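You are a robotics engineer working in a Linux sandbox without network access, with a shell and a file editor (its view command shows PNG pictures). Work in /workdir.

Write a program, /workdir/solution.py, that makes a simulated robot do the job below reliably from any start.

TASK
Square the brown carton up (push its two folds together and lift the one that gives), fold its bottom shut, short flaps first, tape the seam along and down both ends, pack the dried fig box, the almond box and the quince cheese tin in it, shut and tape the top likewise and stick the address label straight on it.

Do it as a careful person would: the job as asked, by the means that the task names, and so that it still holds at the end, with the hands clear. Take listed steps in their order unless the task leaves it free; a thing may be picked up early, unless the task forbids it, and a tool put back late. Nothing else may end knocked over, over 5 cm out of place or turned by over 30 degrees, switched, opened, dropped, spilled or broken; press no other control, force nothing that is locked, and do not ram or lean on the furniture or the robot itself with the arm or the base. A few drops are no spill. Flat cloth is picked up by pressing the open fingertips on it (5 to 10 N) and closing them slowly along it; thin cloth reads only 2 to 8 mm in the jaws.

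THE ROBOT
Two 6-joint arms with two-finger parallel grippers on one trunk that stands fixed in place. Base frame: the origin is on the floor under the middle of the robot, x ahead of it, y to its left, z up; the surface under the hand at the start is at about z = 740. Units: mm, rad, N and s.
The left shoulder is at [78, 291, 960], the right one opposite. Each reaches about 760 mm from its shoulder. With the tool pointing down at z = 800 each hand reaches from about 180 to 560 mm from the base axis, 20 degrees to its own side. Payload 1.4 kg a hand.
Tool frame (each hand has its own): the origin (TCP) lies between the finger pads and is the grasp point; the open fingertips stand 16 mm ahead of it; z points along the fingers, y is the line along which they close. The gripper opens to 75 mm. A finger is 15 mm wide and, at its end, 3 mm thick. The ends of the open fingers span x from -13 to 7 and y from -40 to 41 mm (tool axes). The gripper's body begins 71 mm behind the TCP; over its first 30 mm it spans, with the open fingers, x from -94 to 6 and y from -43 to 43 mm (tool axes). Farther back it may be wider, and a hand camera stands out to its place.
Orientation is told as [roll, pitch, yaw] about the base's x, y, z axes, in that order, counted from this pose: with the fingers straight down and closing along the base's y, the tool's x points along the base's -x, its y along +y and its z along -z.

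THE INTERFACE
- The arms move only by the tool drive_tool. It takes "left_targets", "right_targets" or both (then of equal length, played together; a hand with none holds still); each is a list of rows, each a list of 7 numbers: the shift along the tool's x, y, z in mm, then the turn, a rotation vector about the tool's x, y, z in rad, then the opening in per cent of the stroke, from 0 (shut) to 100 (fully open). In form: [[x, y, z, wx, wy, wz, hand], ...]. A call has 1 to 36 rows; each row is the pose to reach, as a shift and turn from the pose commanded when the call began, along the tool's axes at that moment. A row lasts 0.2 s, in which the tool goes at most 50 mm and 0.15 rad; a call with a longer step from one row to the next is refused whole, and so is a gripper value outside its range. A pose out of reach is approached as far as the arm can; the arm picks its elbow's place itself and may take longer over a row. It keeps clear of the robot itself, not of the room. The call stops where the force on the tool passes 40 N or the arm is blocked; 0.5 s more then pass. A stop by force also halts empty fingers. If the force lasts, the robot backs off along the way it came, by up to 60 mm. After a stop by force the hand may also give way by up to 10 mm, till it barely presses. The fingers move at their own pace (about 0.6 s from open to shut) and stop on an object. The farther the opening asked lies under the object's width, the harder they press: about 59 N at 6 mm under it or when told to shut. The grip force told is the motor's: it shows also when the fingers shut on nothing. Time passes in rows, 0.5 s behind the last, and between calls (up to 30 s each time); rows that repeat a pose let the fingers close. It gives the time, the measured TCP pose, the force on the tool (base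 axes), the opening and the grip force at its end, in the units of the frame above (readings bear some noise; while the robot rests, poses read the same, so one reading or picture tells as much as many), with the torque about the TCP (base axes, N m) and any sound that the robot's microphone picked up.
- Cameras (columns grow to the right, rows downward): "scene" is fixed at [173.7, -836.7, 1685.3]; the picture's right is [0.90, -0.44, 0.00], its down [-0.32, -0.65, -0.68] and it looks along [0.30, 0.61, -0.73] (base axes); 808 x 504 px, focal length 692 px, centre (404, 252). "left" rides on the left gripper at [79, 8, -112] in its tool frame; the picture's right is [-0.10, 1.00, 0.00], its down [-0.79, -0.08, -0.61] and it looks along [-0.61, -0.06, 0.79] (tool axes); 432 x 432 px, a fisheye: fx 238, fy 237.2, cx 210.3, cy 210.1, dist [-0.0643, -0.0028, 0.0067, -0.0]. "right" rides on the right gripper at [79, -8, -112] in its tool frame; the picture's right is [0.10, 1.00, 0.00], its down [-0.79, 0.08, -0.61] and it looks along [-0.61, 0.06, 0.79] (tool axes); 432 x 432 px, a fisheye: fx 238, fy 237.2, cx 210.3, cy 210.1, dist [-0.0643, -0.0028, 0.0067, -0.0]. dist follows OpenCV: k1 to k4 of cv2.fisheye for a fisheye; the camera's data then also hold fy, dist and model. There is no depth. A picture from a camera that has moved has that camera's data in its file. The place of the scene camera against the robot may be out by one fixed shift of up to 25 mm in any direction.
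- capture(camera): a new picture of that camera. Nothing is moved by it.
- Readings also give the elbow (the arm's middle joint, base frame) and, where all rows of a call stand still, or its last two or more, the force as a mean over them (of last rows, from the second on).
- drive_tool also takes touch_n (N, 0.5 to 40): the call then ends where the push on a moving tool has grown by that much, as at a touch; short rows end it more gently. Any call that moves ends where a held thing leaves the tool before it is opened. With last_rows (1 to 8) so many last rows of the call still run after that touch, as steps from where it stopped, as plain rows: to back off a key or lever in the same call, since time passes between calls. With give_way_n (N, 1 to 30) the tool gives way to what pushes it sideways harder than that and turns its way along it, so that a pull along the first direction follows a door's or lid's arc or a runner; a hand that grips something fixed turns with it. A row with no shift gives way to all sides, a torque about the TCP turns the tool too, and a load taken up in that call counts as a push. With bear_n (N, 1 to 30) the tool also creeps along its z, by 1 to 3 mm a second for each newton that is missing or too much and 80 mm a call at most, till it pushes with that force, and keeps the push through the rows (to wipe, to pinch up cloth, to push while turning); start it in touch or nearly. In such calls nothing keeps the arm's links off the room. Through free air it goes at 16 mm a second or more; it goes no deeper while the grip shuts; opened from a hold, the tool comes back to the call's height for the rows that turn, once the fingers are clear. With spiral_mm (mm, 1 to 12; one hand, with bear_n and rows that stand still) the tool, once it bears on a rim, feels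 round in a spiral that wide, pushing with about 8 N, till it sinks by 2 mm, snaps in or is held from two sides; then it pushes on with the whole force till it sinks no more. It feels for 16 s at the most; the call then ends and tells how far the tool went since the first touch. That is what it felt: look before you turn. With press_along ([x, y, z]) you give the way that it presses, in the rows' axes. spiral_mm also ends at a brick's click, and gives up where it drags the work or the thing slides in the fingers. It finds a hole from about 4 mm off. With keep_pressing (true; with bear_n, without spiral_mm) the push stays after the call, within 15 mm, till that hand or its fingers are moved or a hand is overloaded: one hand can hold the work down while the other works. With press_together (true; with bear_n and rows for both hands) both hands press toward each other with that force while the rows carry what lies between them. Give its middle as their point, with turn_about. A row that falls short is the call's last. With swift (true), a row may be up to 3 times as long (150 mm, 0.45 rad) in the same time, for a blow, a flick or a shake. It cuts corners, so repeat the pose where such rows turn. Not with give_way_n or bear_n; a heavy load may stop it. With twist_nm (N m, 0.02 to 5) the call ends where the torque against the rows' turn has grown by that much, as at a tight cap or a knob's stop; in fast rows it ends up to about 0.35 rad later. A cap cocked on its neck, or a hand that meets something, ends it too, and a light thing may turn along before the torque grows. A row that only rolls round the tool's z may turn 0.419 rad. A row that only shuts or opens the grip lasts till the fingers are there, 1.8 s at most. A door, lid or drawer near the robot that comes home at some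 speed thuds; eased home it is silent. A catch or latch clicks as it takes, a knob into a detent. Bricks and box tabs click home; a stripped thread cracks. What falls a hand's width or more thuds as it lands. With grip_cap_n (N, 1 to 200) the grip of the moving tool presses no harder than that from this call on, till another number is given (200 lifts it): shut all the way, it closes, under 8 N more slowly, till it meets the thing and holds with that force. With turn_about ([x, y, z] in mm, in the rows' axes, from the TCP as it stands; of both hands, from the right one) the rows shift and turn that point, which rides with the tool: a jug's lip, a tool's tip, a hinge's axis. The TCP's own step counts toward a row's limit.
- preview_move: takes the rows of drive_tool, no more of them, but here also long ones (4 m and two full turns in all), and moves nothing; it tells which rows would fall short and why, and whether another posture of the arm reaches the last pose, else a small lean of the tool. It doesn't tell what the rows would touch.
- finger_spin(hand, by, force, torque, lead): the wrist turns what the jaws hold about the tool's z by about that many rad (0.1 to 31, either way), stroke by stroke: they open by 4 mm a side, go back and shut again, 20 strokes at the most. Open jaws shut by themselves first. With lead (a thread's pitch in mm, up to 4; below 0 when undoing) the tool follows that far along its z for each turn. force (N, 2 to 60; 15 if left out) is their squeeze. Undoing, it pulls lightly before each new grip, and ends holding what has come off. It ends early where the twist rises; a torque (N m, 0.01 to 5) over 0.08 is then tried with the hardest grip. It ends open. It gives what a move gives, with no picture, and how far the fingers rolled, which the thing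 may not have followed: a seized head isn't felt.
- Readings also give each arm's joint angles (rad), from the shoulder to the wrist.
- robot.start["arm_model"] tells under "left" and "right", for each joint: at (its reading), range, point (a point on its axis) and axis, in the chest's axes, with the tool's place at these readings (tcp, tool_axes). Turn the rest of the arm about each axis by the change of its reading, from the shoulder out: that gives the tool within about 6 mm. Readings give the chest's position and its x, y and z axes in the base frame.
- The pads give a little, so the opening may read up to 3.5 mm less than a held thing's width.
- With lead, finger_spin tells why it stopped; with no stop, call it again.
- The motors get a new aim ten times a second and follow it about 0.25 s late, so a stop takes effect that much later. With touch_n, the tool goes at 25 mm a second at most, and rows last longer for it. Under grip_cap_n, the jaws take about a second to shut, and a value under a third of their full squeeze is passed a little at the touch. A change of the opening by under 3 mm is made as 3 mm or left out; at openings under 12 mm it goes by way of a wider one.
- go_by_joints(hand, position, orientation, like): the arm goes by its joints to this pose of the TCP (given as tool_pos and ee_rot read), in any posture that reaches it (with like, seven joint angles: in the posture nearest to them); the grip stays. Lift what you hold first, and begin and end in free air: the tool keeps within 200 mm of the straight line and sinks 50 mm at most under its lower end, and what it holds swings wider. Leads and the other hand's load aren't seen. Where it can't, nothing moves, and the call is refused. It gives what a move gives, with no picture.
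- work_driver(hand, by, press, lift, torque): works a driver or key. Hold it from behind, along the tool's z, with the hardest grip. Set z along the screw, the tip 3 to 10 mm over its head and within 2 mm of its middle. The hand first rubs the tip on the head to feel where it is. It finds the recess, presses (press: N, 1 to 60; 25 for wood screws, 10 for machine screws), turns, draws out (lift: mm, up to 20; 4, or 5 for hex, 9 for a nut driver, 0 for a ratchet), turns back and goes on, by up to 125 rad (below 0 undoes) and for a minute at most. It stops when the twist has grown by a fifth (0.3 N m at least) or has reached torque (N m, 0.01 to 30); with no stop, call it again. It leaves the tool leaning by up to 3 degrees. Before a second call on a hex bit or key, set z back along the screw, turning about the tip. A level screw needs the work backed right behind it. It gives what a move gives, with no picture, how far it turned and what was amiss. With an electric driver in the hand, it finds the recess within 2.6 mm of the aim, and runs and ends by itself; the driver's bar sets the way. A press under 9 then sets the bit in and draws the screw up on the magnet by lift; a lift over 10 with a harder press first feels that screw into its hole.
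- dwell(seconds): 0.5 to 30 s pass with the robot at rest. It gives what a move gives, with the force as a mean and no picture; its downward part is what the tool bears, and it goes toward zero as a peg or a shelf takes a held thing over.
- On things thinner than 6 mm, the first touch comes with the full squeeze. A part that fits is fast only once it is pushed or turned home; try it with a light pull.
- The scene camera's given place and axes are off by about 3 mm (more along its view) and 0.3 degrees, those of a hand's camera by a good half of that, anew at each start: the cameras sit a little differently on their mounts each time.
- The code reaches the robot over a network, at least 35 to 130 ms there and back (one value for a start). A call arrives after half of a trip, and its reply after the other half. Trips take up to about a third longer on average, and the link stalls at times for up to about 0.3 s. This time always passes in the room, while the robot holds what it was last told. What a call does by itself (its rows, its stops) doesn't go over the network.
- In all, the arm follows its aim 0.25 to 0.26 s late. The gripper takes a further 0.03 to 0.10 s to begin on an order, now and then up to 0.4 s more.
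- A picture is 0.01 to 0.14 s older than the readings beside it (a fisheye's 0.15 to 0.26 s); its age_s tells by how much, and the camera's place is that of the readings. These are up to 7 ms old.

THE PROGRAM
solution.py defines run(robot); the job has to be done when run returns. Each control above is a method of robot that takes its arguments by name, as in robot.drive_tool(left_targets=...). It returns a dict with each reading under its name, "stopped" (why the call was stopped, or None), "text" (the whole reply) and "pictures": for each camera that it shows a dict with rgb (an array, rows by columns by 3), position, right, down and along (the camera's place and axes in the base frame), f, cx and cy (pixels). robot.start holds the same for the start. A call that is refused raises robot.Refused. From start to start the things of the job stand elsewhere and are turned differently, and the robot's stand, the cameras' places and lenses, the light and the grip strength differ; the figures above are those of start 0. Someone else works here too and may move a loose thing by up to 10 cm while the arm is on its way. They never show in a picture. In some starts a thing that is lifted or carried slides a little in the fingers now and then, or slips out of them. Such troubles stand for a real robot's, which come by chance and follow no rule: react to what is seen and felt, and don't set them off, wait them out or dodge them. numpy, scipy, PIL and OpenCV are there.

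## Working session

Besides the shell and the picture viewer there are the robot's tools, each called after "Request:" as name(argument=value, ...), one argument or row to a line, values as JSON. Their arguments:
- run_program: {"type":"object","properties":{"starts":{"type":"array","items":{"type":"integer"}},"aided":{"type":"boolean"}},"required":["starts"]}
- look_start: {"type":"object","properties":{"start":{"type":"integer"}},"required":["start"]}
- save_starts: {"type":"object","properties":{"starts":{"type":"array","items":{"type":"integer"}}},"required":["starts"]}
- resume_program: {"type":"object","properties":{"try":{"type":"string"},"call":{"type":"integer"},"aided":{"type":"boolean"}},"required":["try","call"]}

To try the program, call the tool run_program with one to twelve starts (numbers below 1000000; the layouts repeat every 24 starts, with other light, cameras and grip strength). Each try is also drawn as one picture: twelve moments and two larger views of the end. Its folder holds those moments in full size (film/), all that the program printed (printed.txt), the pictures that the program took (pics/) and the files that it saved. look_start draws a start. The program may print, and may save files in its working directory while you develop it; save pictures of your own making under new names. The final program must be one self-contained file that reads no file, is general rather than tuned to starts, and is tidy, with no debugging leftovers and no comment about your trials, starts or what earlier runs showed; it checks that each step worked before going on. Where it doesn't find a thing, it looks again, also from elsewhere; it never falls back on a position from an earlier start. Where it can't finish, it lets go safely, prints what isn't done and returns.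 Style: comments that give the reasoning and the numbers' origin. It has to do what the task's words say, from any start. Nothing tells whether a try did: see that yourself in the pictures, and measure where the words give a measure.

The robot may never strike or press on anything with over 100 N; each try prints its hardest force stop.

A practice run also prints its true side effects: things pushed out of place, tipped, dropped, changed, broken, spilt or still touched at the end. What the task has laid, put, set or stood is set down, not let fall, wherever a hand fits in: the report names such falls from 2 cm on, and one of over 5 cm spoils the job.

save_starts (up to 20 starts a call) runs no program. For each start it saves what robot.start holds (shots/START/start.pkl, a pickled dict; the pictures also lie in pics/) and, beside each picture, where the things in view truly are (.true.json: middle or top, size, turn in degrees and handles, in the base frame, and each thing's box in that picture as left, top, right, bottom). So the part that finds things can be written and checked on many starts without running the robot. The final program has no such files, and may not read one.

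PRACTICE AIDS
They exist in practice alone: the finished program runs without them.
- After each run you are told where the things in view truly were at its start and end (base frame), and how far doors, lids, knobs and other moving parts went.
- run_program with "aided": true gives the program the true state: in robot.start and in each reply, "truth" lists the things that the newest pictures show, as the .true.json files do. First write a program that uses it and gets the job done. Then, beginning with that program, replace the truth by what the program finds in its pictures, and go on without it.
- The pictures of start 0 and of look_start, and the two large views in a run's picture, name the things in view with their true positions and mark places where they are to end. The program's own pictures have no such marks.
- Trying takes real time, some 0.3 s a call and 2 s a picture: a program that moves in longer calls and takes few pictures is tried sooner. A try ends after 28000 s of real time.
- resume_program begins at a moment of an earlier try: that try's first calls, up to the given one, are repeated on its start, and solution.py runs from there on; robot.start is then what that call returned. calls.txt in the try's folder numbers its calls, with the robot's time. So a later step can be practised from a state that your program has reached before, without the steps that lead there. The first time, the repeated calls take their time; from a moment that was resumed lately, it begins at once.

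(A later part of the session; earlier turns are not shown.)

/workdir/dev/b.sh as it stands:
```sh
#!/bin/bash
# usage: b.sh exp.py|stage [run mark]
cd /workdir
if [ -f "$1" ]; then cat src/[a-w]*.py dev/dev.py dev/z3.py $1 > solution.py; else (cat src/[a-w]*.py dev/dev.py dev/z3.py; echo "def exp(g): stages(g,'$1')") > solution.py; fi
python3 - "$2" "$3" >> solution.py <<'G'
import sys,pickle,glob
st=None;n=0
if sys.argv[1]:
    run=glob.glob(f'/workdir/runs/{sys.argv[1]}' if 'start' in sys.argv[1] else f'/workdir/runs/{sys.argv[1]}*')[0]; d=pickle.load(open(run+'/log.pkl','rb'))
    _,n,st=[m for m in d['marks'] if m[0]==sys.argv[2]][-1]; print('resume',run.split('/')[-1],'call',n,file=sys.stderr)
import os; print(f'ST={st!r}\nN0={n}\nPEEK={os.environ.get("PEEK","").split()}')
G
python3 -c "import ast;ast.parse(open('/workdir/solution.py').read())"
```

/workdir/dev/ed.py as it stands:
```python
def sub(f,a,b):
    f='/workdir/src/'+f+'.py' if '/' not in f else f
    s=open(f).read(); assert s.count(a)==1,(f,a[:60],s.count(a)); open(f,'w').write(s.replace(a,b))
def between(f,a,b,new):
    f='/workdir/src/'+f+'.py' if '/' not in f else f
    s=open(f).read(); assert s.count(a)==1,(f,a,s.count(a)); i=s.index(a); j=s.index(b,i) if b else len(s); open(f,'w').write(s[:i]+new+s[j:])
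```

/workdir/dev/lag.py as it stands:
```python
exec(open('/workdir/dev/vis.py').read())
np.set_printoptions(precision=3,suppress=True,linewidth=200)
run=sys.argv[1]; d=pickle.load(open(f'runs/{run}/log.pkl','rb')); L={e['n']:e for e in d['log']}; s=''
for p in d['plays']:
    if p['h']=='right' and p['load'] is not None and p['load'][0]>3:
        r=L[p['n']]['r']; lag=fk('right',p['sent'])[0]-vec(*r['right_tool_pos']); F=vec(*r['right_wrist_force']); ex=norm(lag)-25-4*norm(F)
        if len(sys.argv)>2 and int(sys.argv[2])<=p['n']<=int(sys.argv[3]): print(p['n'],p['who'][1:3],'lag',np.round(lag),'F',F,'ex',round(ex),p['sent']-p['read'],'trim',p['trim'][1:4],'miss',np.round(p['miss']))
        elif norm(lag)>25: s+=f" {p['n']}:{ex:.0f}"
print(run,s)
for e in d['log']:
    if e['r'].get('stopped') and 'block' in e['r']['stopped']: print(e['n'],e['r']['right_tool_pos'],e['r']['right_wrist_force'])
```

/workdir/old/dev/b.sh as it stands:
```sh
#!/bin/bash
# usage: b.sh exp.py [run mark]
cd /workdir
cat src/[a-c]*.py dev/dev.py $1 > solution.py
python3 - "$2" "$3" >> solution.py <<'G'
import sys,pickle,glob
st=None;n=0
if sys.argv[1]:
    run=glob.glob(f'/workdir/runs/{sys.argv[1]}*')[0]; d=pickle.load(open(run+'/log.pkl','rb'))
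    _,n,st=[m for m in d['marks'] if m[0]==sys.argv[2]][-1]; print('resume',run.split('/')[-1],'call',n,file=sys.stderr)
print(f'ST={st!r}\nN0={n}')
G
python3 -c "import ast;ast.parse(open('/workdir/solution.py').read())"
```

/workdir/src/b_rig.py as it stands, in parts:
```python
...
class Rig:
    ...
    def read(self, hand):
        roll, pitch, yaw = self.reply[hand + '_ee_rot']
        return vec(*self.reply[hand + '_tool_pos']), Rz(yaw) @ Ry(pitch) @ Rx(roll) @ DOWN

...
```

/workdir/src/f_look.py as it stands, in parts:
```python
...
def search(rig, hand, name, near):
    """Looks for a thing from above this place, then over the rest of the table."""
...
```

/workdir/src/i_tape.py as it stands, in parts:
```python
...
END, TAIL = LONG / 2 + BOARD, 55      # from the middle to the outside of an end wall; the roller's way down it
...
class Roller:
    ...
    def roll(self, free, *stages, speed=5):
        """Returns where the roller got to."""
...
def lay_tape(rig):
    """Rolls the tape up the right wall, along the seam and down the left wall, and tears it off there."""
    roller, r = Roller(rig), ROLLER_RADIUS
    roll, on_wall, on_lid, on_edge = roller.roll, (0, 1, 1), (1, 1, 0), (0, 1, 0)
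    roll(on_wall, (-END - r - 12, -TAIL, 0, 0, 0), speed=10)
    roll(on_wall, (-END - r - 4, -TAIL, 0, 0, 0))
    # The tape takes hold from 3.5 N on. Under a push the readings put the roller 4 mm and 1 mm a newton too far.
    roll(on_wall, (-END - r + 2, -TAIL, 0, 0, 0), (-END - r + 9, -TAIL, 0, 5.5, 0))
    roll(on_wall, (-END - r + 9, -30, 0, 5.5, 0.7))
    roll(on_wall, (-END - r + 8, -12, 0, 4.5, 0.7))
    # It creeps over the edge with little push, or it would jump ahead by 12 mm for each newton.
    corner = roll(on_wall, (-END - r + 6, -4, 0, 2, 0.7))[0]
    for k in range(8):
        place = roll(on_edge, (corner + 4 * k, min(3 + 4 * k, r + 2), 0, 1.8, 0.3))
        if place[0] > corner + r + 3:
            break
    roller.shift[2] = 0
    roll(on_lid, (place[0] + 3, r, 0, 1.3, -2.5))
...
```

Request:
run_program(
  starts=[0],
  aided=true,
)

```text
start 0: the program ran to its end; ended at 152 s after 95 calls; force stops 0; side effects: parcel gun is still touched; picture: runs/072_start0/film.png
truly, at the start (base frame, mm): dried fig box middle [366.0, 179.0, 758.0], turned -112.0 degrees; brown carton inside top [440.0, -5.0, 818.0], turned -90.0 degrees; almond box middle [435.0, 340.0, 757.0], turned -50.0 degrees; quince cheese tin middle [385.0, -335.0, 762.0], turned -90.0 degrees; address label middle [595.0, 250.0, 815.0], turned -90.0 degrees; brown carton back bottom flap middle [396.0, -155.0, 751.0], turned to 0.0 degrees (shut 90.0, open 0.0); brown carton right bottom flap middle [400.0, -185.0, 744.0], turned to -0.0 degrees (shut 90.0, open 0.0); brown carton front bottom flap middle [396.0, -5.0, 742.0], turned to 0.0 degrees (shut 90.0, open 0.0); brown carton left bottom flap middle [400.0, 25.0, 748.0], turned to 0.0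 degrees (shut 90.0, open 0.0); brown carton back wall middle [490.0, -155.0, 751.0], turned to 178.0 degrees (shut 90.0, open 0.0); brown carton right wall middle [490.0, -185.0, 744.0], turned to 2.0 degrees (shut 90.0, open 0.0); brown carton left wall middle [490.0, 25.0, 748.0], turned to 2.0 degrees (shut 90.0, open 0.0); brown carton back top flap middle [584.0, -155.0, 751.0], turned to 0.0 degrees (shut 90.0, open 0.0); brown carton right top flap middle [580.0, -185.0, 744.0], turned to -0.0 degrees (shut 90.0, open 0.0); brown carton front top flap middle [584.0, -5.0, 742.0], turned to 0.0 degrees (shut 90.0, open 0.0); brown carton left top flap middle [580.0, 25.0, 748.0], turned to 0.0 degrees (shut 90.0, open 0.0)
truly, at the end (base frame, mm): brown carton middle [490.0, -5.0, 742.0], turned -90.0 degrees; dried fig box middle [366.0, 179.0, 758.0], turned -112.0 degrees; brown carton inside top [440.0, -5.0, 818.0], turned -90.0 degrees; almond box middle [435.0, 340.0, 757.0], turned -50.0 degrees; quince cheese tin middle [385.0, -335.0, 762.0], turned -90.0 degrees; address label middle [595.0, 250.0, 815.0], turned -90.0 degrees; red tape gun middle [507.0, -277.0, 1093.0], turned -3.0 degrees; label feeder middle [621.0, 250.0, 777.0], turned -90.0 degrees; brown carton left bottom flap middle [400.0, 25.0, 748.0], turned to 0.0 degrees (shut 90.0, open 0.0); brown carton right wall middle [490.0, -185.0, 744.0], turned to 2.0 degrees (shut 90.0, open 0.0); brown carton back wall middle [490.0, -155.0, 751.0], turned to 178.0 degrees (shut 90.0, open 0.0); brown carton right top flap middle [580.0, -185.0, 744.0], turned to -0.0 degrees (shut 90.0, open 0.0); brown carton back top flap middle [584.0, -155.0, 751.0], turned to 0.0 degrees (shut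 90.0, open 0.0); brown carton right bottom flap middle [400.0, -185.0, 744.0], turned to -0.0 degrees (shut 90.0, open 0.0); brown carton back bottom flap middle [396.0, -155.0, 751.0], turned to 0.0 degrees (shut 90.0, open 0.0); brown carton front bottom flap middle [396.0, -5.0, 742.0], turned to 0.0 degrees (shut 90.0, open 0.0)
truly, parts that move: brown carton back bottom flap turns from 90 (shut) to 0 (open) degrees: 0 at the start, 0 to 0 on the way, 0 at the end; brown carton right bottom flap turns from 90 (shut) to 0 (open) degrees: -0 at the start, -0 to -0 on the way, -0 at the end; brown carton front bottom flap turns from 90 (shut) to 0 (open) degrees: 0 at the start, 0 to 0 on the way, 0 at the end; brown carton left bottom flap turns from 90 (shut) to 0 (open) degrees: 0 at the start, 0 to 0 on the way, 0 at the end; brown carton back wall turns from 90 (shut) to 0 (open) degrees: 178 at the start, 178 to 178 on the way, 178 at the end; brown carton right wall turns from 90 (shut) to 0 (open) degrees: 2 at the start, 2 to 2 on the way, 2 at the end; brown carton left wall turns from 90 (shut) to 0 (open) degrees: 2 at the start, 2 to 2 on the way, 2 at the end; brown carton back top flap turns from 90 (shut) to 0 (open) degrees: 0 at the start, 0 to 0 on the way, 0 at the end
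```

```bash
cd /workdir && dev/L 072_start0 'mark gun' 420
```

```text
== mark gun call 68 t=116 cpu 9
{} None lag [-5. -0. 36.] [-0.2 0.1 -2. ] ex 3 t 124.1 None | 
{'give_way_n': 30} None lag [-4. -0. 35.] [-0.2 1. -0.4] ex 6 t 127.4 None | time: 127.4 / left_tool_pos: [307.1, 329.5, 985.9] / left_ee_rot: [-0.028, 0.025, -0.011] / left_wrist_force: [-2.7, -0.2, -0.1] / left_mean force: [-1.64, -0.36, -0.73] / left_moment: [-0.02, -0.04, 0.02] / left
{'touch_n': 40} None lag [-5. -0. 34.] [-0.4 -0.6 -1.6] ex 3 t 130.7 None | 
{'twist_nm': 5} None lag [-4. -1. 33.] [0. -1. -0.6] ex 4 t 134.0 None | 
{'swift': True} None lag [-4. -0. 36.] [-0.3 0.8 -1.7] ex 4 t 137.3 None | 
{} grip lag [-6. -1. 38.] [0.4 0.3 -2.3] ex 4 t 140.8 None | 
{} hold lag [-4. -0. 36.] [-0.5 -0.2 -1. ] ex 7 t 145.7 None | 
{'grip_cap_n': 200} None lag [-5. -0. 36.] [-1.7 -0.4 -2.7] ex -1 t 149.0 None | 
{} None lag [-5. -0. 38.] [-0.7 0.6 -2.9] ex 1 t 152.4 None | 
END t=152 calls 95 cpu 10
```

```bash
cd /workdir && for s in 0 9 14; do python3 dev/lag.py 071_start$s | cut -c1-600; grep -n "lay_tape" runs/071_start$s/log.txt; done; python3 dev/lag.py 071_start9 300 400 | grep -v hold_ | cut -c1-75 | head -24
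```

```text
071_start0  54:-28 277:-20 279:-5 286:-16 287:-4 289:-9 290:-12 291:-6 292:-5 293:-6 294:-5 295:-15 296:-10 317:-11 318:-12 319:-27 320:-24 321:-13 324:-9 325:-15 326:-15 327:-9
112:  lay_tape  t=662 #288
071_start9  54:-20 55:-31 56:-27 279:-29 281:-4 288:4 289:-0 291:-2 292:-8 293:-10 294:11 295:-11 296:-13 297:-8 298:-13 321:-37 322:-13 323:-26 326:-15 327:-22 328:-15 329:-28
112:  lay_tape  t=664 #290
071_start14  54:-18 79:-23 80:-21 81:-27 349:-21 351:8 358:6 359:1 361:-3 362:-5 363:15 364:2 365:14 366:-5 367:-2 368:-8 369:-18 390:-36 391:-8 392:-8 393:-34 394:-12 398:-12 399:-10 400:-12 401:-12
158:  lay_tape  t=788 #360
300 ['w', 'move'] lag [ -1.   2. -20.] F [-0.7 -1.6  3.3] ex -20 [ 0.007  0
301 ['w', 'move'] lag [  1.   5. -12.] F [-1.1 -2.8  0.2] ex -24 [ 0.009  0
302 ['w', 'move'] lag [  0.   5. -12.] F [-1.3 -3.9  0.7] ex -29 [ 0.012  0
306 ['w', 'move'] lag [ 0.  5. -7.] F [-1.  -3.7  0.5] ex -32 [ 0.007  0.01
307 ['w', 'move'] lag [-1.  4. -5.] F [-1.2 -3.   0.8] ex -32 [ 0.005  0.01
308 ['w', 'move'] lag [-2.  5. -1.] F [-0.8 -3.7  0.4] ex -35 [ 0.007  0.01
309 ['w', 'move'] lag [-3.  4.  1.] F [-2.  -6.8  0.9] ex -48 [ 0.007  0.01
314 ['w', 'move'] lag [-2.  4. 14.] F [-2.2 -7.8 -1.2] ex -43 [ 0.005 -0.00
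315 ['w', 'move'] lag [ 3. -1. 11.] F [-2.5 -6.8 -1.1] ex -43 [-0.005  0.00
316 ['w', 'move'] lag [ 1. -1. 13.] F [-2.5 -4.8 -1.9] ex -35 [-0.002  0.00
317 ['w', 'move'] lag [-0.  1. 16.] F [-3.  -8.1 -2.1] ex -45 [ 0.002  0.00
318 ['w', 'move'] lag [-2.  1. 19.] F [-0.5 -3.  -4.4] ex -27 [ 0.004 -0.00
319 ['w', 'move'] lag [ 1. -5. 20.] F [ 0.9  2.6 -2.8] ex -20 [-0.003 -0.01
320 ['w', 'move'] lag [  2. -12.  12.] F [ 1.5  3.3 -3.2] ex -27 [-0.006 -0
321 ['w', 'move'] lag [ 13. -19.  20.] F [ 1.5  9.2 -5.1] ex -37 [-0.027 -0
322 ['w', 'move'] lag [ 13. -20.  21.] F [-1.9 -1.3 -4.5] ex -13 [-0.027 -0
323 ['w', 'move'] lag [-2.  3. 32.] F [-2.5 -7.  -3.5] ex -26 [ 0.004 -0.03
326 ['w', 'move'] lag [ 0. -1. 37.] F [-0.9 -2.1 -6.3] ex -15 [-0.003 -0.04
327 ['w', 'move'] lag [-4. -1. 32.] F [-0.7 -4.6 -5.7] ex -22 [ 0.006 -0.03
328 ['w', 'move'] lag [-4. -4. 33.] F [ 1.2  2.4 -5.1] ex -15 [ 0.003 -0.03
329 ['w', 'move'] lag [-4. -5. 30.] F [-1.6 -4.3 -7.1] ex -28 [ 0.003 -0.03
332 ['come', 'put'] lag [8. 0. 8.] F [-1.2  2.4 -2.9] ex -30 [-0.002 -0.007
333 ['w', 'move'] lag [7. 1. 8.] F [-2.   1.2 -2.2] ex -27 [-0.001 -0.01  -
335 ['w', 'move'] lag [ 7. -1.  5.] F [-0.1  0.1 -2.7] ex -27 [ 0.001 -0.00
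```

```bash
cd /workdir && python3 - <<'E'
exec(open('dev/ed.py').read())
sub('i_tape',"""    roll(on_wall, (-END - r + 2, -TAIL, 0, 0, 0), (-END - r + 9, -TAIL, 0, 5.5, 0))
    roll(on_wall, (-END - r + 9, -30, 0, 5.5, 0.7))
""","""    pressed = (-END - r + 9, -TAIL, 0, 5.5, 0)
    roll(on_wall, (-END - r + 2, -TAIL, 0, 0, 0), pressed, pressed, (-END - r + 9, -30, 0, 5.5, 0.7))
""")
E
PEEK="tumble pack stick_label" dev/b.sh done && export OMP_NUM_THREADS=1 && python3 dev/fake.py -q 0 | tail -5
```

```text
return_gun gun@[ 549 -402]11 t=1384 #543
  take right gun ([-95 -28  -6] R) t=1384 #543
  put right gun@[ 549 -402]11 t=1396 #549
== mark done call 556 t=1407 cpu 40
sim 1407 cpu 40
```

Request:
run_program(
  starts=[0,9,14],
  aided=true,
)

```text
start 0: the program ran to its end; ended at 504 s after 221 calls; force stops 0; side effects: none; picture: runs/073_start0/film.png
truly, at the start (base frame, mm): dried fig box middle [366.0, 179.0, 758.0], turned -112.0 degrees; brown carton inside top [440.0, -5.0, 818.0], turned -90.0 degrees; almond box middle [435.0, 340.0, 757.0], turned -50.0 degrees; quince cheese tin middle [385.0, -335.0, 762.0], turned -90.0 degrees; address label middle [595.0, 250.0, 815.0], turned -90.0 degrees; brown carton back bottom flap middle [396.0, -155.0, 751.0], turned to 0.0 degrees (shut 90.0, open 0.0); brown carton right bottom flap middle [400.0, -185.0, 744.0], turned to -0.0 degrees (shut 90.0, open 0.0); brown carton front bottom flap middle [396.0, -5.0, 742.0], turned to 0.0 degrees (shut 90.0, open 0.0); brown carton left bottom flap middle [400.0, 25.0, 748.0], turned to 0.0 degrees (shut 90.0, open 0.0); brown carton back wall middle [490.0, -155.0, 751.0], turned to 178.0 degrees (shut 90.0, open 0.0);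 brown carton right wall middle [490.0, -185.0, 744.0], turned to 2.0 degrees (shut 90.0, open 0.0); brown carton left wall middle [490.0, 25.0, 748.0], turned to 2.0 degrees (shut 90.0, open 0.0); brown carton back top flap middle [584.0, -155.0, 751.0], turned to 0.0 degrees (shut 90.0, open 0.0); brown carton right top flap middle [580.0, -185.0, 744.0], turned to -0.0 degrees (shut 90.0, open 0.0); brown carton front top flap middle [584.0, -5.0, 742.0], turned to 0.0 degrees (shut 90.0, open 0.0); brown carton left top flap middle [580.0, 25.0, 748.0], turned to 0.0 degrees (shut 90.0, open 0.0)
truly, at the end (base frame, mm): brown carton middle [368.0, -61.0, 871.0], turned -89.0 degrees; dried fig box middle [385.0, 237.0, 758.0], turned -11.0 degrees; brown carton inside top [445.0, -59.0, 921.0], turned -89.0 degrees; almond box middle [435.0, 340.0, 757.0], turned -50.0 degrees; quince cheese tin middle [389.0, -410.0, 762.0], turned 41.0 degrees; address label middle [595.0, 250.0, 815.0], turned -90.0 degrees; brown carton front bottom flap middle [368.0, -61.0, 965.0], turned to -0.0 degrees (shut 90.0, open 0.0); brown carton left bottom flap middle [443.0, 6.0, 919.0], turned to 96.5 degrees (shut 90.0, open 0.0); brown carton right bottom flap middle [448.0, -131.0, 921.0], turned to 93.2 degrees (shut 90.0, open 0.0); brown carton right wall middle [447.0, -170.0, 871.0], turned to 87.4 degrees (shut 90.0, open 0.0); brown carton back bottom flap middle [527.0, -65.0, 965.0], turned to -7.3 degrees (shut 90.0, open 0.0); brown carton front top flap middle [369.0, -61.0, 778.0], turned to 0.3 degrees (shut 90.0, open 0.0); brown carton right top flap middle [447.0, -170.0, 782.0], turned to 0.0 degrees (shut 90.0, open 0.0); brown carton back wall middle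 [522.0, -65.0, 871.0], turned to 92.6 degrees (shut 90.0, open 0.0); red tape gun middle [395.0, -613.0, 769.0], turned 35.0 degrees; brown carton back top flap middle [522.0, -65.0, 778.0], turned to 0.9 degrees (shut 90.0, open 0.0)
truly, parts that move: brown carton back bottom flap turns from 90 (shut) to 0 (open) degrees: 0 at the start, -19.3 to 2.2 on the way, -7.3 at the end; brown carton right bottom flap turns from 90 (shut) to 0 (open) degrees: -0 at the start, -0 to 153.6 on the way, 93.2 at the end; brown carton front bottom flap turns from 90 (shut) to 0 (open) degrees: 0 at the start, -1.1 to 0.1 on the way, -0 at the end; brown carton left bottom flap turns from 90 (shut) to 0 (open) degrees: 0 at the start, 0 to 158.3 on the way, 96.5 at the end; brown carton back wall turns from 90 (shut) to 0 (open) degrees: 178 at the start, 45.5 to 178 on the way, 92.6 at the end; brown carton right wall turns from 90 (shut) to 0 (open) degrees: 2 at the start, 2 to 134.5 on the way, 87.4 at the end; brown carton left wall turns from 90 (shut) to 0 (open) degrees: 2 at the start, 2 to 134.5 on the way, 87.4 at the end; brown carton back top flap turns from 90 (shut) to 0 (open) degrees: 0 at the start, 0 to 1.4 on the way, 0.9 at the end

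start 9: the program ran to its end; ended at 1704 s after 802 calls; force stops 0; side effects: none; picture: runs/073_start9/film.png
truly, at the start (base frame, mm): brown carton middle [460.0, -26.0, 742.0], turned -91.0 degrees; dried fig box middle [446.0, 145.0, 758.0], turned 178.0 degrees; brown carton inside top [410.0, -26.0, 818.0], turned -91.0 degrees; almond box middle [586.0, 146.0, 757.0], turned -34.0 degrees; quince cheese tin middle [350.0, -302.0, 762.0], turned -99.0 degrees; address label middle [593.0, 296.0, 815.0], turned -90.0 degrees; brown carton back bottom flap middle [365.0, -175.0, 751.0], turned to 0.0 degrees (shut 90.0, open 0.0); brown carton front bottom flap middle [366.0, -25.0, 742.0], turned to 0.0 degrees (shut 90.0, open 0.0); brown carton back wall middle [458.0, -176.0, 751.0], turned to 178.0 degrees (shut 90.0, open 0.0); brown carton left bottom flap middle [370.0, 5.0, 748.0], turned to 0.0 degrees (shut 90.0, open 0.0); brown carton left wall middle [460.0, 4.0, 748.0], turned to 2.0 degrees (shut 90.0, open 0.0); brown carton back top flap middle [552.0, -177.0, 751.0], turned to 0.0 degrees (shut 90.0, open 0.0); brown carton front top flap middle [554.0, -27.0, 742.0], turned to 0.0 degrees (shut 90.0, open 0.0); brown carton left top flap middle [550.0, 3.0, 748.0], turned to 0.0 degrees (shut 90.0, open 0.0)
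truly, at the end (base frame, mm): brown carton middle [537.0, -97.0, 797.0], turned -86.0 degrees; address label middle [498.0, -101.0, 855.0], turned -175.0 degrees; brown carton right wall middle [468.0, -212.0, 797.0], turned to 87.4 degrees (shut 90.0, open 0.0); brown carton back top flap middle [422.0, -112.0, 853.0], turned to 90.0 degrees (shut 90.0, open 0.0); brown carton back wall middle [384.0, -115.0, 797.0], turned to 92.6 degrees (shut 90.0, open 0.0); brown carton front top flap middle [499.0, -100.0, 853.0], turned to 90.2 degrees (shut 90.0, open 0.0); brown carton left top flap middle [457.0, -37.0, 845.0], turned to 95.9 degrees (shut 90.0, open 0.0); label feeder middle [619.0, 296.0, 777.0], turned -90.0 degrees; red tape gun middle [600.0, -385.0, 769.0], turned 23.0 degrees; brown carton left wall middle [452.0, 1.0, 797.0], turned to 87.4 degrees (shut 90.0, open 0.0)
truly, parts that move: brown carton back bottom flap turns from 90 (shut) to 0 (open) degrees: 0 at the start, -20 to 90.4 on the way, 90 at the end; brown carton front bottom flap turns from 90 (shut) to 0 (open) degrees: 0 at the start, -1.5 to 90.5 on the way, 90 at the end; brown carton back wall turns from 90 (shut) to 0 (open) degrees: 178 at the start, 45 to 178 on the way, 92.6 at the end; brown carton left bottom flap turns from 90 (shut) to 0 (open) degrees: 0 at the start, -0.1 to 155.3 on the way, 89.7 at the end; brown carton left wall turns from 90 (shut) to 0 (open) degrees: 2 at the start, 2 to 135 on the way, 87.4 at the end; brown carton back top flap turns from 90 (shut) to 0 (open) degrees: 0 at the start, -0.6 to 90.3 on the way, 90 at the end; brown carton front top flap turns from 90 (shut) to 0 (open) degrees: 0 at the start, -3 to 90.5 on the way, 90.2 at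 the end; brown carton left top flap turns from 90 (shut) to 0 (open) degrees: 0 at the start, 0 to 157.8 on the way, 95.9 at the end

start 14: the program ran to its end; ended at 794 s after 365 calls; force stops 0; side effects: none; picture: runs/073_start14/film.png
truly, at the start (base frame, mm): brown carton middle [452.0, 1.0, 742.0], turned -81.0 degrees; dried fig box middle [506.0, 194.0, 758.0], turned 38.0 degrees; brown carton inside top [403.0, -7.0, 818.0], turned -81.0 degrees; almond box middle [583.0, 325.0, 757.0], turned -32.0 degrees; quince cheese tin middle [422.0, -341.0, 762.0], turned -66.0 degrees; address label middle [737.0, 228.0, 815.0], turned -98.0 degrees; brown carton back bottom flap middle [384.0, -163.0, 751.0], turned to 0.0 degrees (shut 90.0, open 0.0); brown carton front bottom flap middle [359.0, -15.0, 742.0], turned to 0.0 degrees (shut 90.0, open 0.0); brown carton right bottom flap middle [393.0, -192.0, 744.0], turned to -0.0 degrees (shut 90.0, open 0.0); brown carton left bottom flap middle [358.0, 16.0, 748.0], turned to 0.0 degrees (shut 90.0, open 0.0); brown carton back wall middle [476.0, -147.0, 751.0], turned to 178.0 degrees (shut 90.0, open 0.0); brown carton right wall middle [481.0, -177.0, 744.0], turned to 2.0 degrees (shut 90.0, open 0.0); brown carton left wall middle [447.0, 30.0, 748.0], turned to 2.0 degrees (shut 90.0, open 0.0); brown carton back top flap middle [569.0, -132.0, 751.0], turned to 0.0 degrees (shut 90.0, open 0.0); brown carton right top flap middle [570.0, -162.0, 744.0], turned to -0.0 degrees (shut 90.0, open 0.0); brown carton front top flap middle [544.0, 16.0, 742.0], turned to 0.0 degrees (shut 90.0, open 0.0)
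truly, at the end (base frame, mm): brown carton middle [357.0, -96.0, 871.0], turned -57.0 degrees; dried fig box middle [448.0, 231.0, 758.0], turned 20.0 degrees; brown carton inside top [421.0, -55.0, 921.0], turned -57.0 degrees; almond box middle [419.0, 333.0, 757.0], turned 6.0 degrees; quince cheese tin middle [424.0, -409.0, 762.0], turned 98.0 degrees; address label middle [737.0, 228.0, 815.0], turned -98.0 degrees; brown carton left bottom flap middle [384.0, 0.0, 920.0], turned to 94.7 degrees (shut 90.0, open 0.0); brown carton left wall middle [365.0, 32.0, 871.0], turned to 87.4 degrees (shut 90.0, open 0.0); brown carton back bottom flap middle [467.0, -33.0, 955.0], turned to 43.5 degrees (shut 90.0, open 0.0); brown carton front bottom flap middle [379.0, -82.0, 954.0], turned to 44.3 degrees (shut 90.0, open 0.0); brown carton back wall middle [489.0, -18.0, 871.0], turned to 92.6 degrees (shut 90.0, open 0.0); brown carton left top flap middle [365.0, 32.0, 782.0], turned to 1.2 degrees (shut 90.0, open 0.0); brown carton right bottom flap middle [461.0, -114.0, 921.0], turned to 93.2 degrees (shut 90.0, open 0.0); brown carton right wall middle [481.0, -147.0, 871.0], turned to 87.4 degrees (shut 90.0, open 0.0); brown carton front top flap middle [357.0, -96.0, 778.0], turned to 1.4 degrees (shut 90.0, open 0.0); brown carton right top flap middle [481.0, -147.0, 782.0], turned to -0.0 degrees (shut 90.0, open 0.0)
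truly, parts that move: brown carton back bottom flap turns from 90 (shut) to 0 (open) degrees: 0 at the start, -19.7 to 75.9 on the way, 43.5 at the end; brown carton front bottom flap turns from 90 (shut) to 0 (open) degrees: 0 at the start, -1.4 to 90.5 on the way, 44.3 at the end; brown carton right bottom flap turns from 90 (shut) to 0 (open) degrees: -0 at the start, -0 to 154.5 on the way, 93.2 at the end; brown carton left bottom flap turns from 90 (shut) to 0 (open) degrees: 0 at the start, -0.1 to 156.7 on the way, 94.7 at the end; brown carton back wall turns from 90 (shut) to 0 (open) degrees: 178 at the start, 45.2 to 178 on the way, 92.6 at the end; brown carton right wall turns from 90 (shut) to 0 (open) degrees: 2 at the start, 2 to 134.8 on the way, 87.4 at the end; brown carton left wall turns from 90 (shut) to 0 (open) degrees: 2 at the start, 2 to 134.8 on the way, 87.4 at the end; brown carton back top flap turns from 90 (shut) to 0 (open) degrees: 0 at the start, 0 to 1.6 on the way, 0.7 at the end
```

View /workdir/runs/073_start9/film.png

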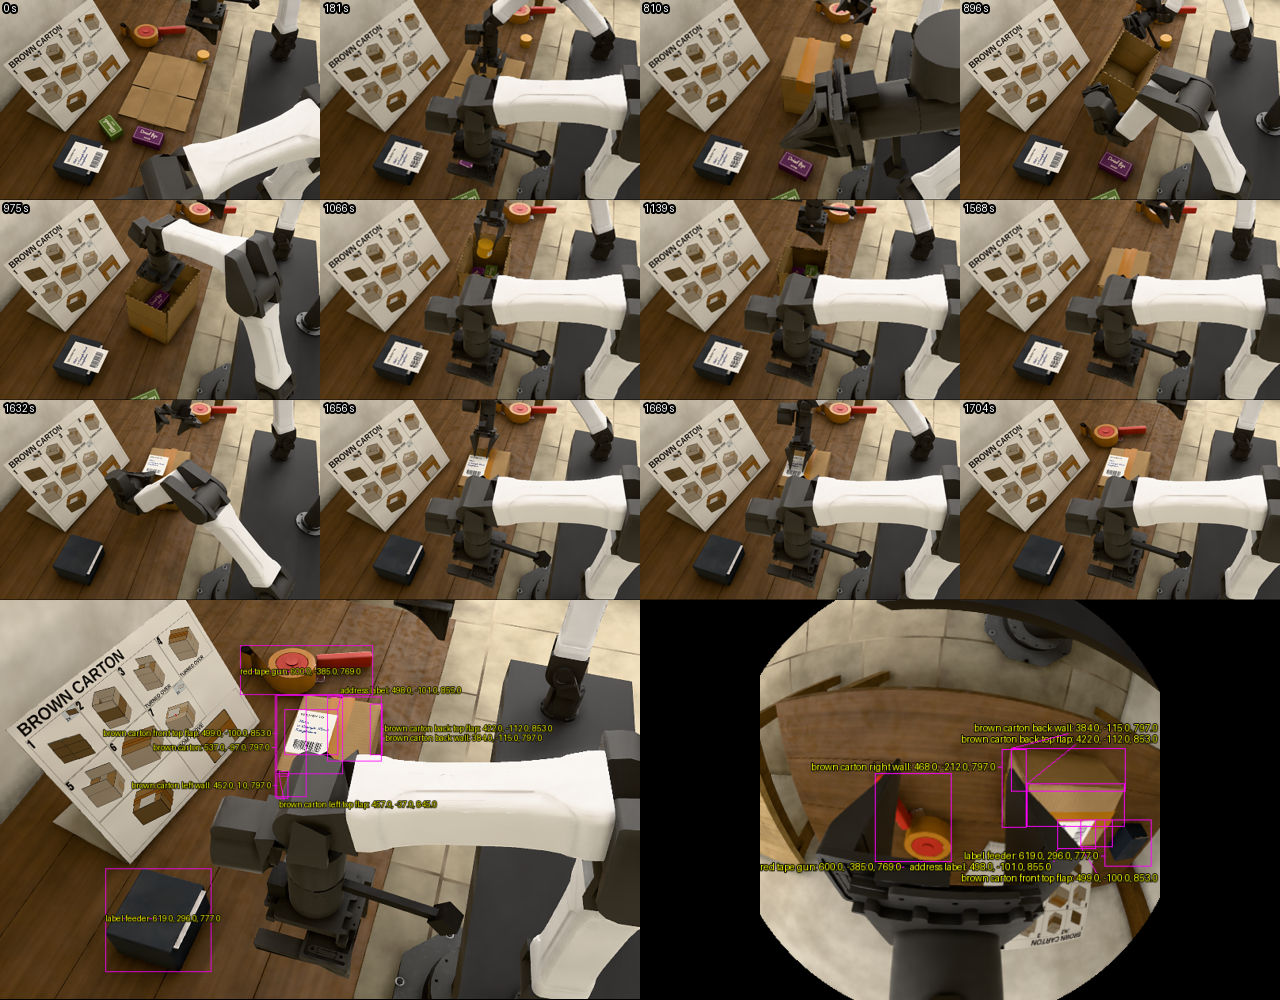

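```bash
cd /workdir; tail -n 14 runs/073_start0/log.txt | cut -c1-170; echo; tail -n 32 runs/073_start14/log.txt | cut -c1-170
```

```text
== mark bshort call 221 t=504 cpu 24
shift_open ([447 -78] 4d) 20 t=504 #221
bend_long far t=504 #221
   choose l 0.13 (1 80d 85 75d)
   choose r -333.33 (-1 60d 70 85d)
    ~~~~~~~~^^^^^^^^^^^^^^^^^^^^^^^^^^^^^^^^^^^^^^^^
  File "solution.py", line 594, in come
    self.travel(hand, way)
    ~~~~~~~~~~~^^^^^^^^^^^
  File "solution.py", line 577, in travel
    raise GiveUp(f'the {hand} arm cannot reach {np.round(way[0])}')
<run_path>.GiveUp: the left arm cannot reach [536.  70. 992.]

END t=504 calls 221 cpu 24

     choose r 1.00 (far -1 52d)
     [#318 l] c=[447 -41 872] yaw 21.9 skew 88 UP n46 l94 f42 r95 m141 s0.58 | err [ 2 -5  1] [-0.2 -0.2  0.1] sk1 0 -1 -0 1
     choose l 1.00 (0d 0d 45d 1)
     [#328 l] c=[444 -99 871] yaw 10.9 skew 89 UP n48 l93 f42 r94 m190 s0.68 | err [ 0 -2  0] [-0.4 -0.1  0.6] sk1 3 -2 -0 1
  !!RETRY the carton does not go to its place
     choose l 1.00 (0d 0d 45d 1)
     [#331 l] c=[ 446 -102  871] yaw 9.9 skew 88 UP n47 l95 f43 r95 m180 s0.64 | err [ 2 -4  0] [-0.3  0.3 -0.4] sk0 1 -0 1 1
     choose l 1.00 (far 1 52d)
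     choose r 1.00 (far -1 52d)
     [#335 l] c=[ 444 -102  873] yaw 11.1 skew 88 UP n46 l94 f42 r94 m138 s0.60 | err [ 2 -5  1] [-0.1 -0.1 -0. ] sk0 0 -1 0 1
     choose l 1.00 (0d 0d 45d 1)
     [#345 l] c=[ 444 -111  870] yaw 4.5 skew 90 UP n46 l95 f44 r95 m189 s0.70 | err [ 2 -3 -1] [-0.3  0.4 -0.1] sk-0 0 -0 1 2
  !!RETRY the carton does not go to its place
     choose l 1.00 (0d 0d 45d 1)
     [#348 l] c=[ 445 -111  871] yaw 4.6 skew 90 UP n46 l95 f45 r95 m204 s0.73 | err [ 2 -4  0] [-0.5  0.3  0.1] sk-0 0 -0 2 1
     choose l 1.00 (far 1 52d)
     choose r 1.00 (far -1 52d)
     [#352 l] c=[ 453 -113  872] yaw 3.6 skew 90 UP n47 l94 f45 r94 m146 s0.58 | err [ 4 -4  0] [-0.3 -0.1  1.1] sk-1 -4 -1 2 1
     choose l 1.00 (0d 0d 45d 1)
     [#362 l] c=[415 -59 870] yaw 32.7 skew 88 UP n46 l94 f44 r95 m203 s0.74 | err [ 1 -3 -1] [-0.4 -0.2 -0.2] sk1 2 -1 0 2
  !!RETRY the carton does not go to its place
     choose l 1.00 (0d 0d 45d 1)
     [#365 l] c=[415 -59 870] yaw 32.9 skew 88 UP n46 l94 f44 r95 m198 s0.73 | err [ 1 -3 -1] [-0.2 -0.  -0. ] sk1 1 -1 1 1
    ~~~~~~~~~~~~~~~~~~~~~~~~~~~~~~~~~~~~~~~~~~~~~~~~~~~~~~~~~~~~~~~~~^^^^^^^^^^^^^^^^
  File "solution.py", line 2570, in w
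    try: return f(g,*a,**k)
                ~^^^^^^^^^^
  File "solution.py", line 634, in tries
    raise GiveUp(str(last))
<run_path>.GiveUp: the carton does not go to its place

END t=794 calls 365 cpu 43
```

```bash
cd /workdir && cat src/h_flaps.py
```

```text
# ---------------------------------------------------------------- folding the flaps

TIP_END = vec(-2, 0, 16)      # middle of the shut fingertips' end face


def spring_back(angle):
    """Where a flap comes to rest after it was bent this far (measured from 50 to 155 degrees)."""
    return max(0.62 * (angle - 10 * DEG), 0)


def flap_hold(c, wall, side, angle=0.0, lean=52 * DEG, off=40, radius=55):
    """A grip on an open flap, 20 mm deep, from a hand that leans along it: upright, it would be out of reach."""
    _, along, out, _ = c.wall(wall)
    edge = c.R[:, 2] * np.cos(angle) - out * np.sin(angle)
    return to(c.on_flap(wall, angle, radius, -BOARD / 2) + along * side * off,
              axes(-edge * np.cos(lean) - along * side * np.sin(lean), along * side))


def grip_flap(rig, hand, way):
    rig.move(hand, way, speed=10)
    rig.move(hand, to(gap=0), hold=4)
    rig.arm[hand].width = BOARD
    rig.check_grip(hand, 'flap')


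def leave_flap(rig, hand, gap=40):
    rig.arm[hand].empty()
    rig.move(hand, to(gap=gap), hold=2)
    rig.move(hand, backed(rig.arm[hand].aim, 60), speed=14, hold=1)


@persistent
def shift_open(rig, place, within=12):
    """Moves the standing carton by one of its long flaps, unless it is within so many mm of the place."""
    def ways(wall, side, lean):
        c, (xy, yaw) = rig.carton, place
        path = [flap_hold(c.moved(c.p[:2] + (xy - c.p[:2]) * t, c.yaw + wrap(yaw - c.yaw) * t), wall, side,
                          c.flaps[UP, wall], lean) for t in np.linspace(0, 1, 5)]
        return [backed(path[0], 60, 45), *path, backed(path[-1], 60)]

    if stands_at(rig.carton, place, within):
        return
    options = lambda hand: [(abs(lean - 52) / 100 + abs(rig.carton.flaps[UP, wall]) / 2, wall, SIDE[hand], lean * DEG)
                            for wall, lean in product(('far', 'near'), (40, 52, 64))]
    plans = {h: rig.choose(h, options(h), ways, list(rig.things.values()), 45, other=False) for h in HANDS}
    hand = max(HANDS, key=lambda h: plans[h][0])
    how = plans[hand][1]
    rig.rest(OTHER[hand])
    rig.arm[hand].spot = NOTHING
    rig.come(hand, ways(*how)[0])
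    confirm(rig, hand)
    path = ways(*how)[1:-1]
    grip_flap(rig, hand, path[0])
    # Lifted by 5 mm the wall hardly rubs, and the carton keeps its shape; the soft wrist's lag is then made up for.
    rig.move(hand, *[to(p + 5 * Z, R) for p, R, *_ in path], speed=12, turn=0.08, hold=1)
    rig.carton = rig.carton.moved(*place)
    rig.move(hand, to(path[-1][0] - rig.miss(hand) * (1, 1, 0)), speed=6, hold=1)
    leave_flap(rig, hand)
    if not stands_at(look(rig, hand), place, 20):
        raise Retry('the carton does not go to its place')


def crease(rig, hand, wall):
    """Folds a flap inward with the fingertips on its edge.

    A push on its face would slide the empty carton away. Pressing down on the edge folds it with a force that the
    table takes, and adds the friction for the 1.2 N inward that get it started.
    """
    long = wall in ('near', 'far')

    def way(angle, lean, pitch, camera, off, lift=0.0, down=0.0, inward=0.0):
        _, along, out, _ = rig.carton.wall(wall)
        lean = min(lean + angle / 5, max(lean, 20 * DEG))
        R = rot(out * pitch) @ axes(-Z * np.cos(lean) - out * np.sin(lean), camera * out)
        return tip_at(rig.carton.on_flap(wall, angle, FLAP) + along * off + lift * Z, R, TIP_END, 0, -down * Z - inward * out)

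    # The tips' end face holds best on the edge when the hand leans outward a little.
    first = rig.carton.flaps[UP, wall]
    options = [(abs(lean - 14) / 120 + abs(pitch) / 150 + abs(off) / 1500, lean * DEG, pitch * DEG, camera, off)
               for lean, pitch, camera, off in product(range(-26, 27, 5), range(-24, 25, 6), (1, -1),
                                                       (0, -35, 35, -70, 70) if long else (0, -25, 25))]
    # Forces measured on a long flap; a short one needs 0.8 of them.
    down = lambda a: (1.0 if long else 0.8) * np.interp(a / DEG, [0, 35, 60, 90], [9, 9, 7.5, 4.5])
    inward = lambda a: np.interp(a / DEG, [0, 15, 60, 90], [0, 1.2, 0.5, 0])
    rest = spring_back(SQUARE)
    plan = lambda *o: ([way(first, *o, lift=12), way(rest, *o, lift=22)]
                       + [way(a, *o, down=down(a)) for a in np.linspace(first, SQUARE, 4)])
    giving = [(UP, w) for w in WALLS if w == wall or rig.carton.flaps[UP, w] > 30 * DEG]
    rig.rest(OTHER[hand])
    rig.arm[hand].spot = TIP_END
    how = rig.choose(hand, options, plan, rig.room(giving), 0)[1]
    rig.come(hand, way(first, *how, lift=12))
    first = confirm(rig, hand).flaps[UP, wall]
    rig.touched.add(wall)
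    rig.move(hand, way(first, *how, lift=8), way(first, *how, lift=4), speed=5, hold=1)
    rig.settle(hand)
    rig.move(hand, way(first, *how, lift=0))
    arc = np.linspace(first, SQUARE, max(int((SQUARE - first) / (7 * DEG)), 6) + 2)
    for part in np.split(arc, (1, 3, 5, 7)):
        rig.move(hand, *[way(a, *how, down=down(a), inward=inward(a)) for a in part], speed=6, hold=1)
        # Too low, the tips have missed the edge; too high, the flap is stuck and they drag the carton along.
        if abs(rig.miss(hand)[2]) > 13:
            raise Retry(f'the {wall} flap does not fold')
    rig.move(hand, way(80 * DEG, *how, down=2), way((SQUARE + rest) / 2, *how, lift=3), way(rest, *how, lift=8),
             way(rest, *how, lift=22), speed=10, hold=1)
    rig.carton = rig.carton.bent(wall, rest)
    look(rig, hand)


def overbend(rig, hand, wall):
    """Bends a creased short flap on to 150 degrees, so that it comes to rest level and the long ones pass over it.

    One finger pushes it down while the other stands outside the wall; shutting them then leaves the carton in place.
    """
    def way(height, inside, gap, lean, off, down=0.0):
        middle, along, out, _ = rig.carton.wall(wall)
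        R = axes(-Z * np.cos(lean) + along * np.sin(lean), -along)
        return tip_at(middle + Z * (CREASE[wall] + height) + along * off - out * (inside - gap / 2), R, TIP, gap, -down * Z)

    options = [(abs(lean - 4) / 100, lean * DEG, off) for lean, off in product(range(0, 21, 4), range(-40, -9, 5))]
    plan = lambda *o: [way(62, 38, 52, *o), way(-35, 38, 52, *o, 3)]
    rig.rest(OTHER[hand])
    rig.arm[hand].spot = TIP
    how = rig.choose(hand, options, plan, rig.room([(UP, wall), wall]), 52, room=10)[1]
    rig.come(hand, way(62, 38, 52, *how))
    # The push sets in where the finger meets the flap.
    meets = 38 / np.tan(np.clip(confirm(rig, hand).flaps[UP, wall], 35 * DEG, SQUARE))
    rig.touched.add(wall)
    rig.move(hand, way(meets + 5, 38, 52, *how), way(meets - 12, 38, 52, *how, 5), way(-15, 38, 52, *how, 5.5),
             way(-35, 38, 42, *how, 3), speed=7, hold=1)
    rig.move(hand, *[way(-35, gap - 2, gap, *how, 2) for gap in np.linspace(42, 20, 5)[1:]], hold=3)
    rig.wait(20)              # held for so long, the crease springs back by some 10 degrees less
    rig.move(hand, way(-33, 28, 34, *how, 2), way(-20, 34, 44, *how, 1), way(25, 34, 44, *how), speed=10, hold=1)
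    rig.carton = rig.carton.bent(wall, SQUARE)
    look(rig, hand)


@persistent
def fold_short(rig, wall, place):
    """Each hand folds the short flap on its own side."""
    shift_open(rig, place, 30)
    if rig.carton.flaps[UP, wall] < 41 * DEG:
        crease(rig, wall, wall)
    if 41 * DEG < rig.carton.flaps[UP, wall] < 82 * DEG:
        overbend(rig, wall, wall)
    if rig.carton.flaps[UP, wall] < 82 * DEG:
        raise Retry(f'the {wall} flap does not stay down')
    rig.carton = rig.carton.bent(wall, min(rig.carton.flaps[UP, wall], 95 * DEG))       # it creeps back to that


def bend_long(rig, wall):
    """Bends a long flap down in a grip at its end. The push downward keeps the light carton from tipping."""
    def way(angle, side, lean, off, last, down=0.0):
        p, R, *_ = flap_hold(rig.carton, wall, side, angle, lean, off, 60)
        return to(p, R, None, -down * Z)

    first = rig.carton.flaps[UP, wall]
    plan = lambda *o: ([backed(way(first, *o), 55), backed(way(spring_back(o[-1]), *o), 60)]
                       + [way(a, *o, 8) for a in np.linspace(first, o[-1], 5)])
    options = lambda hand: [((85 - last) / 40 + abs(lean - 60) / 200, SIDE[hand], lean * DEG, off, last * DEG)
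                            for lean, off, last in product(range(45, 81, 5), (70, 85), range(65, 86, 5))]
    boxes = rig.room([(UP, w) for w in (wall, 'left', 'right')])
    for hand in HANDS:
        rig.arm[hand].spot = NOTHING
    plans = {h: rig.choose(h, options(h), plan, boxes, 10, room=3, other=False) for h in HANDS}
    hand = max(HANDS, key=lambda h: plans[h][0] + plans[h][1][-1])
    how = plans[hand][1]
    rig.rest(OTHER[hand])
    rig.come(hand, backed(way(first, *how), 55, 40))
    first = confirm(rig, hand).flaps[UP, wall]
    rig.touched.add(wall)
    grip_flap(rig, hand, way(first, *how))
    rig.move(hand, *[way(a, *how, 8) for a in np.linspace(first, how[-1], 10)], speed=8, turn=0.06, hold=1)
    rig.wait(15)
    rest = spring_back(how[-1])
    rig.move(hand, *[way(a, *how, down) for a, down in zip(np.linspace(how[-1], rest, 4), (6, 4, 2, 0))], speed=8)
    rig.carton = rig.carton.bent(wall, rest)
    leave_flap(rig, hand, 20)
    look(rig, hand)


@persistent
def fold_long(rig, wall, place):
    """Creases a long flap so that it rests leaning inward. Behind the far one no fingertip reaches its edge."""
    shift_open(rig, place, 20)
    if wall == 'near':
        crease(rig, 'right', wall)
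    else:
        bend_long(rig, wall)
    if rig.carton.flaps[UP, wall] < (40 if wall == 'near' else 30) * DEG:
        raise Retry(f'the {wall} flap does not stay folded')


def seam(c):
    """Middle of the lid, and as rows the directions along the seam (leftward), across it (to the robot), and up."""
    along = level(c.yaw + np.pi / 2)
    return c.p + Z * LID, np.array([along, np.cross(Z, along), Z])


def hold_shut(rig):
    """The open left hand comes down on both long flaps and stays, leaning away from where the tape begins."""
    spot = vec(6, 0, 16)

    def way(at, lean, twist, height, gap=None, down=0.0, share=0.0):
        """share: 1 is midway between the flaps' edges as they stand, 0 on the seam."""
        c, (middle, (along, across, _)) = rig.carton, seam(rig.carton)
        off = share * FLAP / 2 * (np.sin(c.flaps[UP, 'far']) - np.sin(c.flaps[UP, 'near']))
        R = Rz(twist) @ axes(-Z * np.cos(lean) - along * np.sin(lean), along)
        return tip_at(middle + along * at + across * off + Z * height, R, spot, gap, -down * Z)

    options = [(abs(at - 50) / 200 + abs(lean - 30) / 40 + twist / 60, at, lean * DEG, twist * DEG)
               for at, lean, twist in product((35, 50, 65, 80), (26, 30, 33, 36), (0, 8, 16, 24))]
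    rig.arm['left'].spot = spot
    how = rig.choose('left', options, lambda *o: [way(*o, 70), way(*o, 0, down=14)], list(rig.things.values()), 72, other=False)[1]
    rig.come('left', way(*how, 70, 72, share=1))
    c = confirm(rig, 'left')
    rig.touched.add('lid')
    if min(c.flaps[UP, 'near'], c.flaps[UP, 'far']) < 70 * DEG:
        rig.move('left', way(*how, 62, share=1), way(*how, 46, share=1), speed=8)
        rig.move('left', way(*how, 34, down=6, share=0.5), way(*how, 20, 60, 11), way(*how, 8, 40, 13), speed=4)
    else:
        rig.move('left', way(*how, 25, 40), way(*how, 2), speed=8)
    rig.move('left', way(*how, 0, down=14), speed=4, hold=2)
    if abs(rig.miss('left')[2] + 4) > 9:      # the reading runs 0.3 mm a newton ahead of the tips
        raise Retry('the long flaps do not go down')
    rig.carton = rig.carton.bent('near', SQUARE).bent('far', SQUARE)
```

```bash
cd /workdir && dev/L 073_start14 'mark bshort' 130 | head -24 | sed -E 's/ m[0-9]+ s[0-9.]+ \| err/ e/'
```

```text
== mark bshort call 234 t=526 cpu 27
bend_long far t=526 #234
 choose l 0.36 (1 80d 85 75d)
 [#238 l] NO FIT | true c=[450 -64 871] yaw 1.8 skew 87 UP n-0 l95 f-8 r94
 [#242 l] c=[443 -67 871] yaw 1.7 skew 87 UP n-0 l95 f-10 r95 e [2 -3 -1] [-0.1 -0. -0.1] sk-0 -0 -0 -2 1
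 [#256 l] c=[441 -68 870] yaw 0.7 skew 88 UP n-0 l95 f42 r95 e [2 -3 -2] [-0.1 -0.1 -0.1] sk-0 -0 -0 1 1
 [#261 l] c=[441 -66 871] yaw 1.6 skew 88 UP n0 l94 f24 r96 e [2 -2 0] [-0.5 0.1 0.7] sk-1 0 -1 -17 2
 => far 41 (true 41)
crease right near t=602 #261
 [#266 r] c=[442 -64 870] yaw 1.5 skew 88 UP n0 l95 f42 r95 e [3 1 -1] [0.3 0.5 0.6] sk-0 0 -1 1 2
 [#279 r] c=[442 -64 869] yaw 1.1 skew 88 UP n48 l97 f43 r95 e [2 0 -2] [-0.4 0.7 0. ] sk0 2 2 2 2
 [#284 r] c=[443 -64 871] yaw 0.8 skew 88 UP n47 l97 f43 r96 e [2 0 0] [0.2 0.9 -0.3] sk0 1 2 2 2
 => near 47 (true 46)
== mark blong call 284 t=649 cpu 33
tape ([447 -78] 4d) t=649 #284
 choose r -100.00 (([-80 -28 -6] R))
 shift_open ([447 -78] 4d) 10 t=649 #284
 [#290 l] c=[440 -70 872] yaw 0.9 skew 88 UP n46 l95 f42 r95 e [1 -6 1] [0. -0.2 -0.4] sk0 0 0 1 1
 [#300 l] c=[422 -71 870] yaw 37.2 skew 88 UP n46 l95 f43 r95 e [2 -3 -1] [-0.4 -0.3 -0.1] sk0 2 -0 0 2
 !!RETRY the carton does not go to its place
 [#303 l] c=[422 -71 870] yaw 37.3 skew 88 UP n46 l95 f43 r95 e [2 -3 -1] [-0.3 -0.1 0.1] sk0 2 -0 1 2
 [#307 l] NO FIT | true c=[445 -39 871] yaw 22.9 skew 87 UP n46 l95 f42 r94
 [#311 l] c=[447 -37 871] yaw 20.4 skew 88 UP n48 l96 f40 r96 e [0 -3 0] [-0.3 0.1 -0.1] sk-0 2 0 -3 2
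 !!RETRY the carton keeps being moved
```

```bash
cd /workdir && grep -n "def stands_at" -A8 src/*.py | cut -d- -f3- ; python3 - <<'E'
import re,glob
for f in sorted(glob.glob('/workdir/runs/07[0-3]_start*/log.txt')):
    L=open(f).read().splitlines()
    for i,l in enumerate(L):
        if l.strip().startswith('shift_open') and i+1<len(L) and 'choose' in L[i+1]:
            seen=[]; ch=[]
            for m in L[i+1:i+14]:
                if re.match(r'\s*(crease|take|bend|over|hold|==|!!|set_|shift|tape|pack)',m): break
                k=re.search(r'c=\[([^\]]*)\] yaw (\S+)',m)
                if k and 'NO FIT' not in m: seen.append(' '.join(k.group(1).split()[:2])+' '+k.group(2))
                k=re.search(r'choose (.) (\S+) \((far|near) \S+ (\S+)\)',m)
                if k: ch.append(' '.join(k.groups()))
            print(f.split('/')[-2],l.split('t=')[0].strip()[10:],ch[:2],seen[:1],'->',seen[-1:])
E
```

```text
src/g_start.py:214:def stands_at(c, place, within):
    """Whether the carton is within so many mm of the place, and a quarter as many degrees."""
    return norm(c.p[:2] - place[0]) < within and abs(wrap(c.yaw - place[1])) < within * 0.25 * DEG


def slide(rig, place, within):
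    for _ in range(3):
        if not stands_at(rig.carton, place, within):
            drag(rig, place)
071_start0  ([447 -78] 4d) 10 [] [] -> []
071_start14  ([447 -78] 4d) 10 ['l 1.00 far 52d', 'r 1.00 far 52d'] ['444 -68 1.1'] -> ['435 -74 11.0']
071_start4  ([447 -78] 4d) 10 ['l 1.00 far 52d', 'r 1.00 far 52d'] ['445 -76 0.3'] -> ['442 -81 6.3']
073_start14  ([447 -78] 4d) 10 ['l 1.00 far 52d', 'r 1.00 far 52d'] ['440 -70 0.9'] -> ['422 -71 37.2']
073_start9  ([447 -78] 4d) 10 ['l 1.00 far 52d', 'r 1.00 far 52d'] ['443 -71 0.4'] -> ['440 -76 5.8']
073_start9  ([425  20] -15d) ['l 1.00 near 52d', 'r 1.00 far 52d'] ['460 -70 -1.9'] -> ['427 23 -14.6']
073_start9  ([ 460 -112] 5d) ['l 1.00 near 52d', 'r 1.00 near 52d'] ['426 22 -15.5'] -> ['461 -110 5.6']
```

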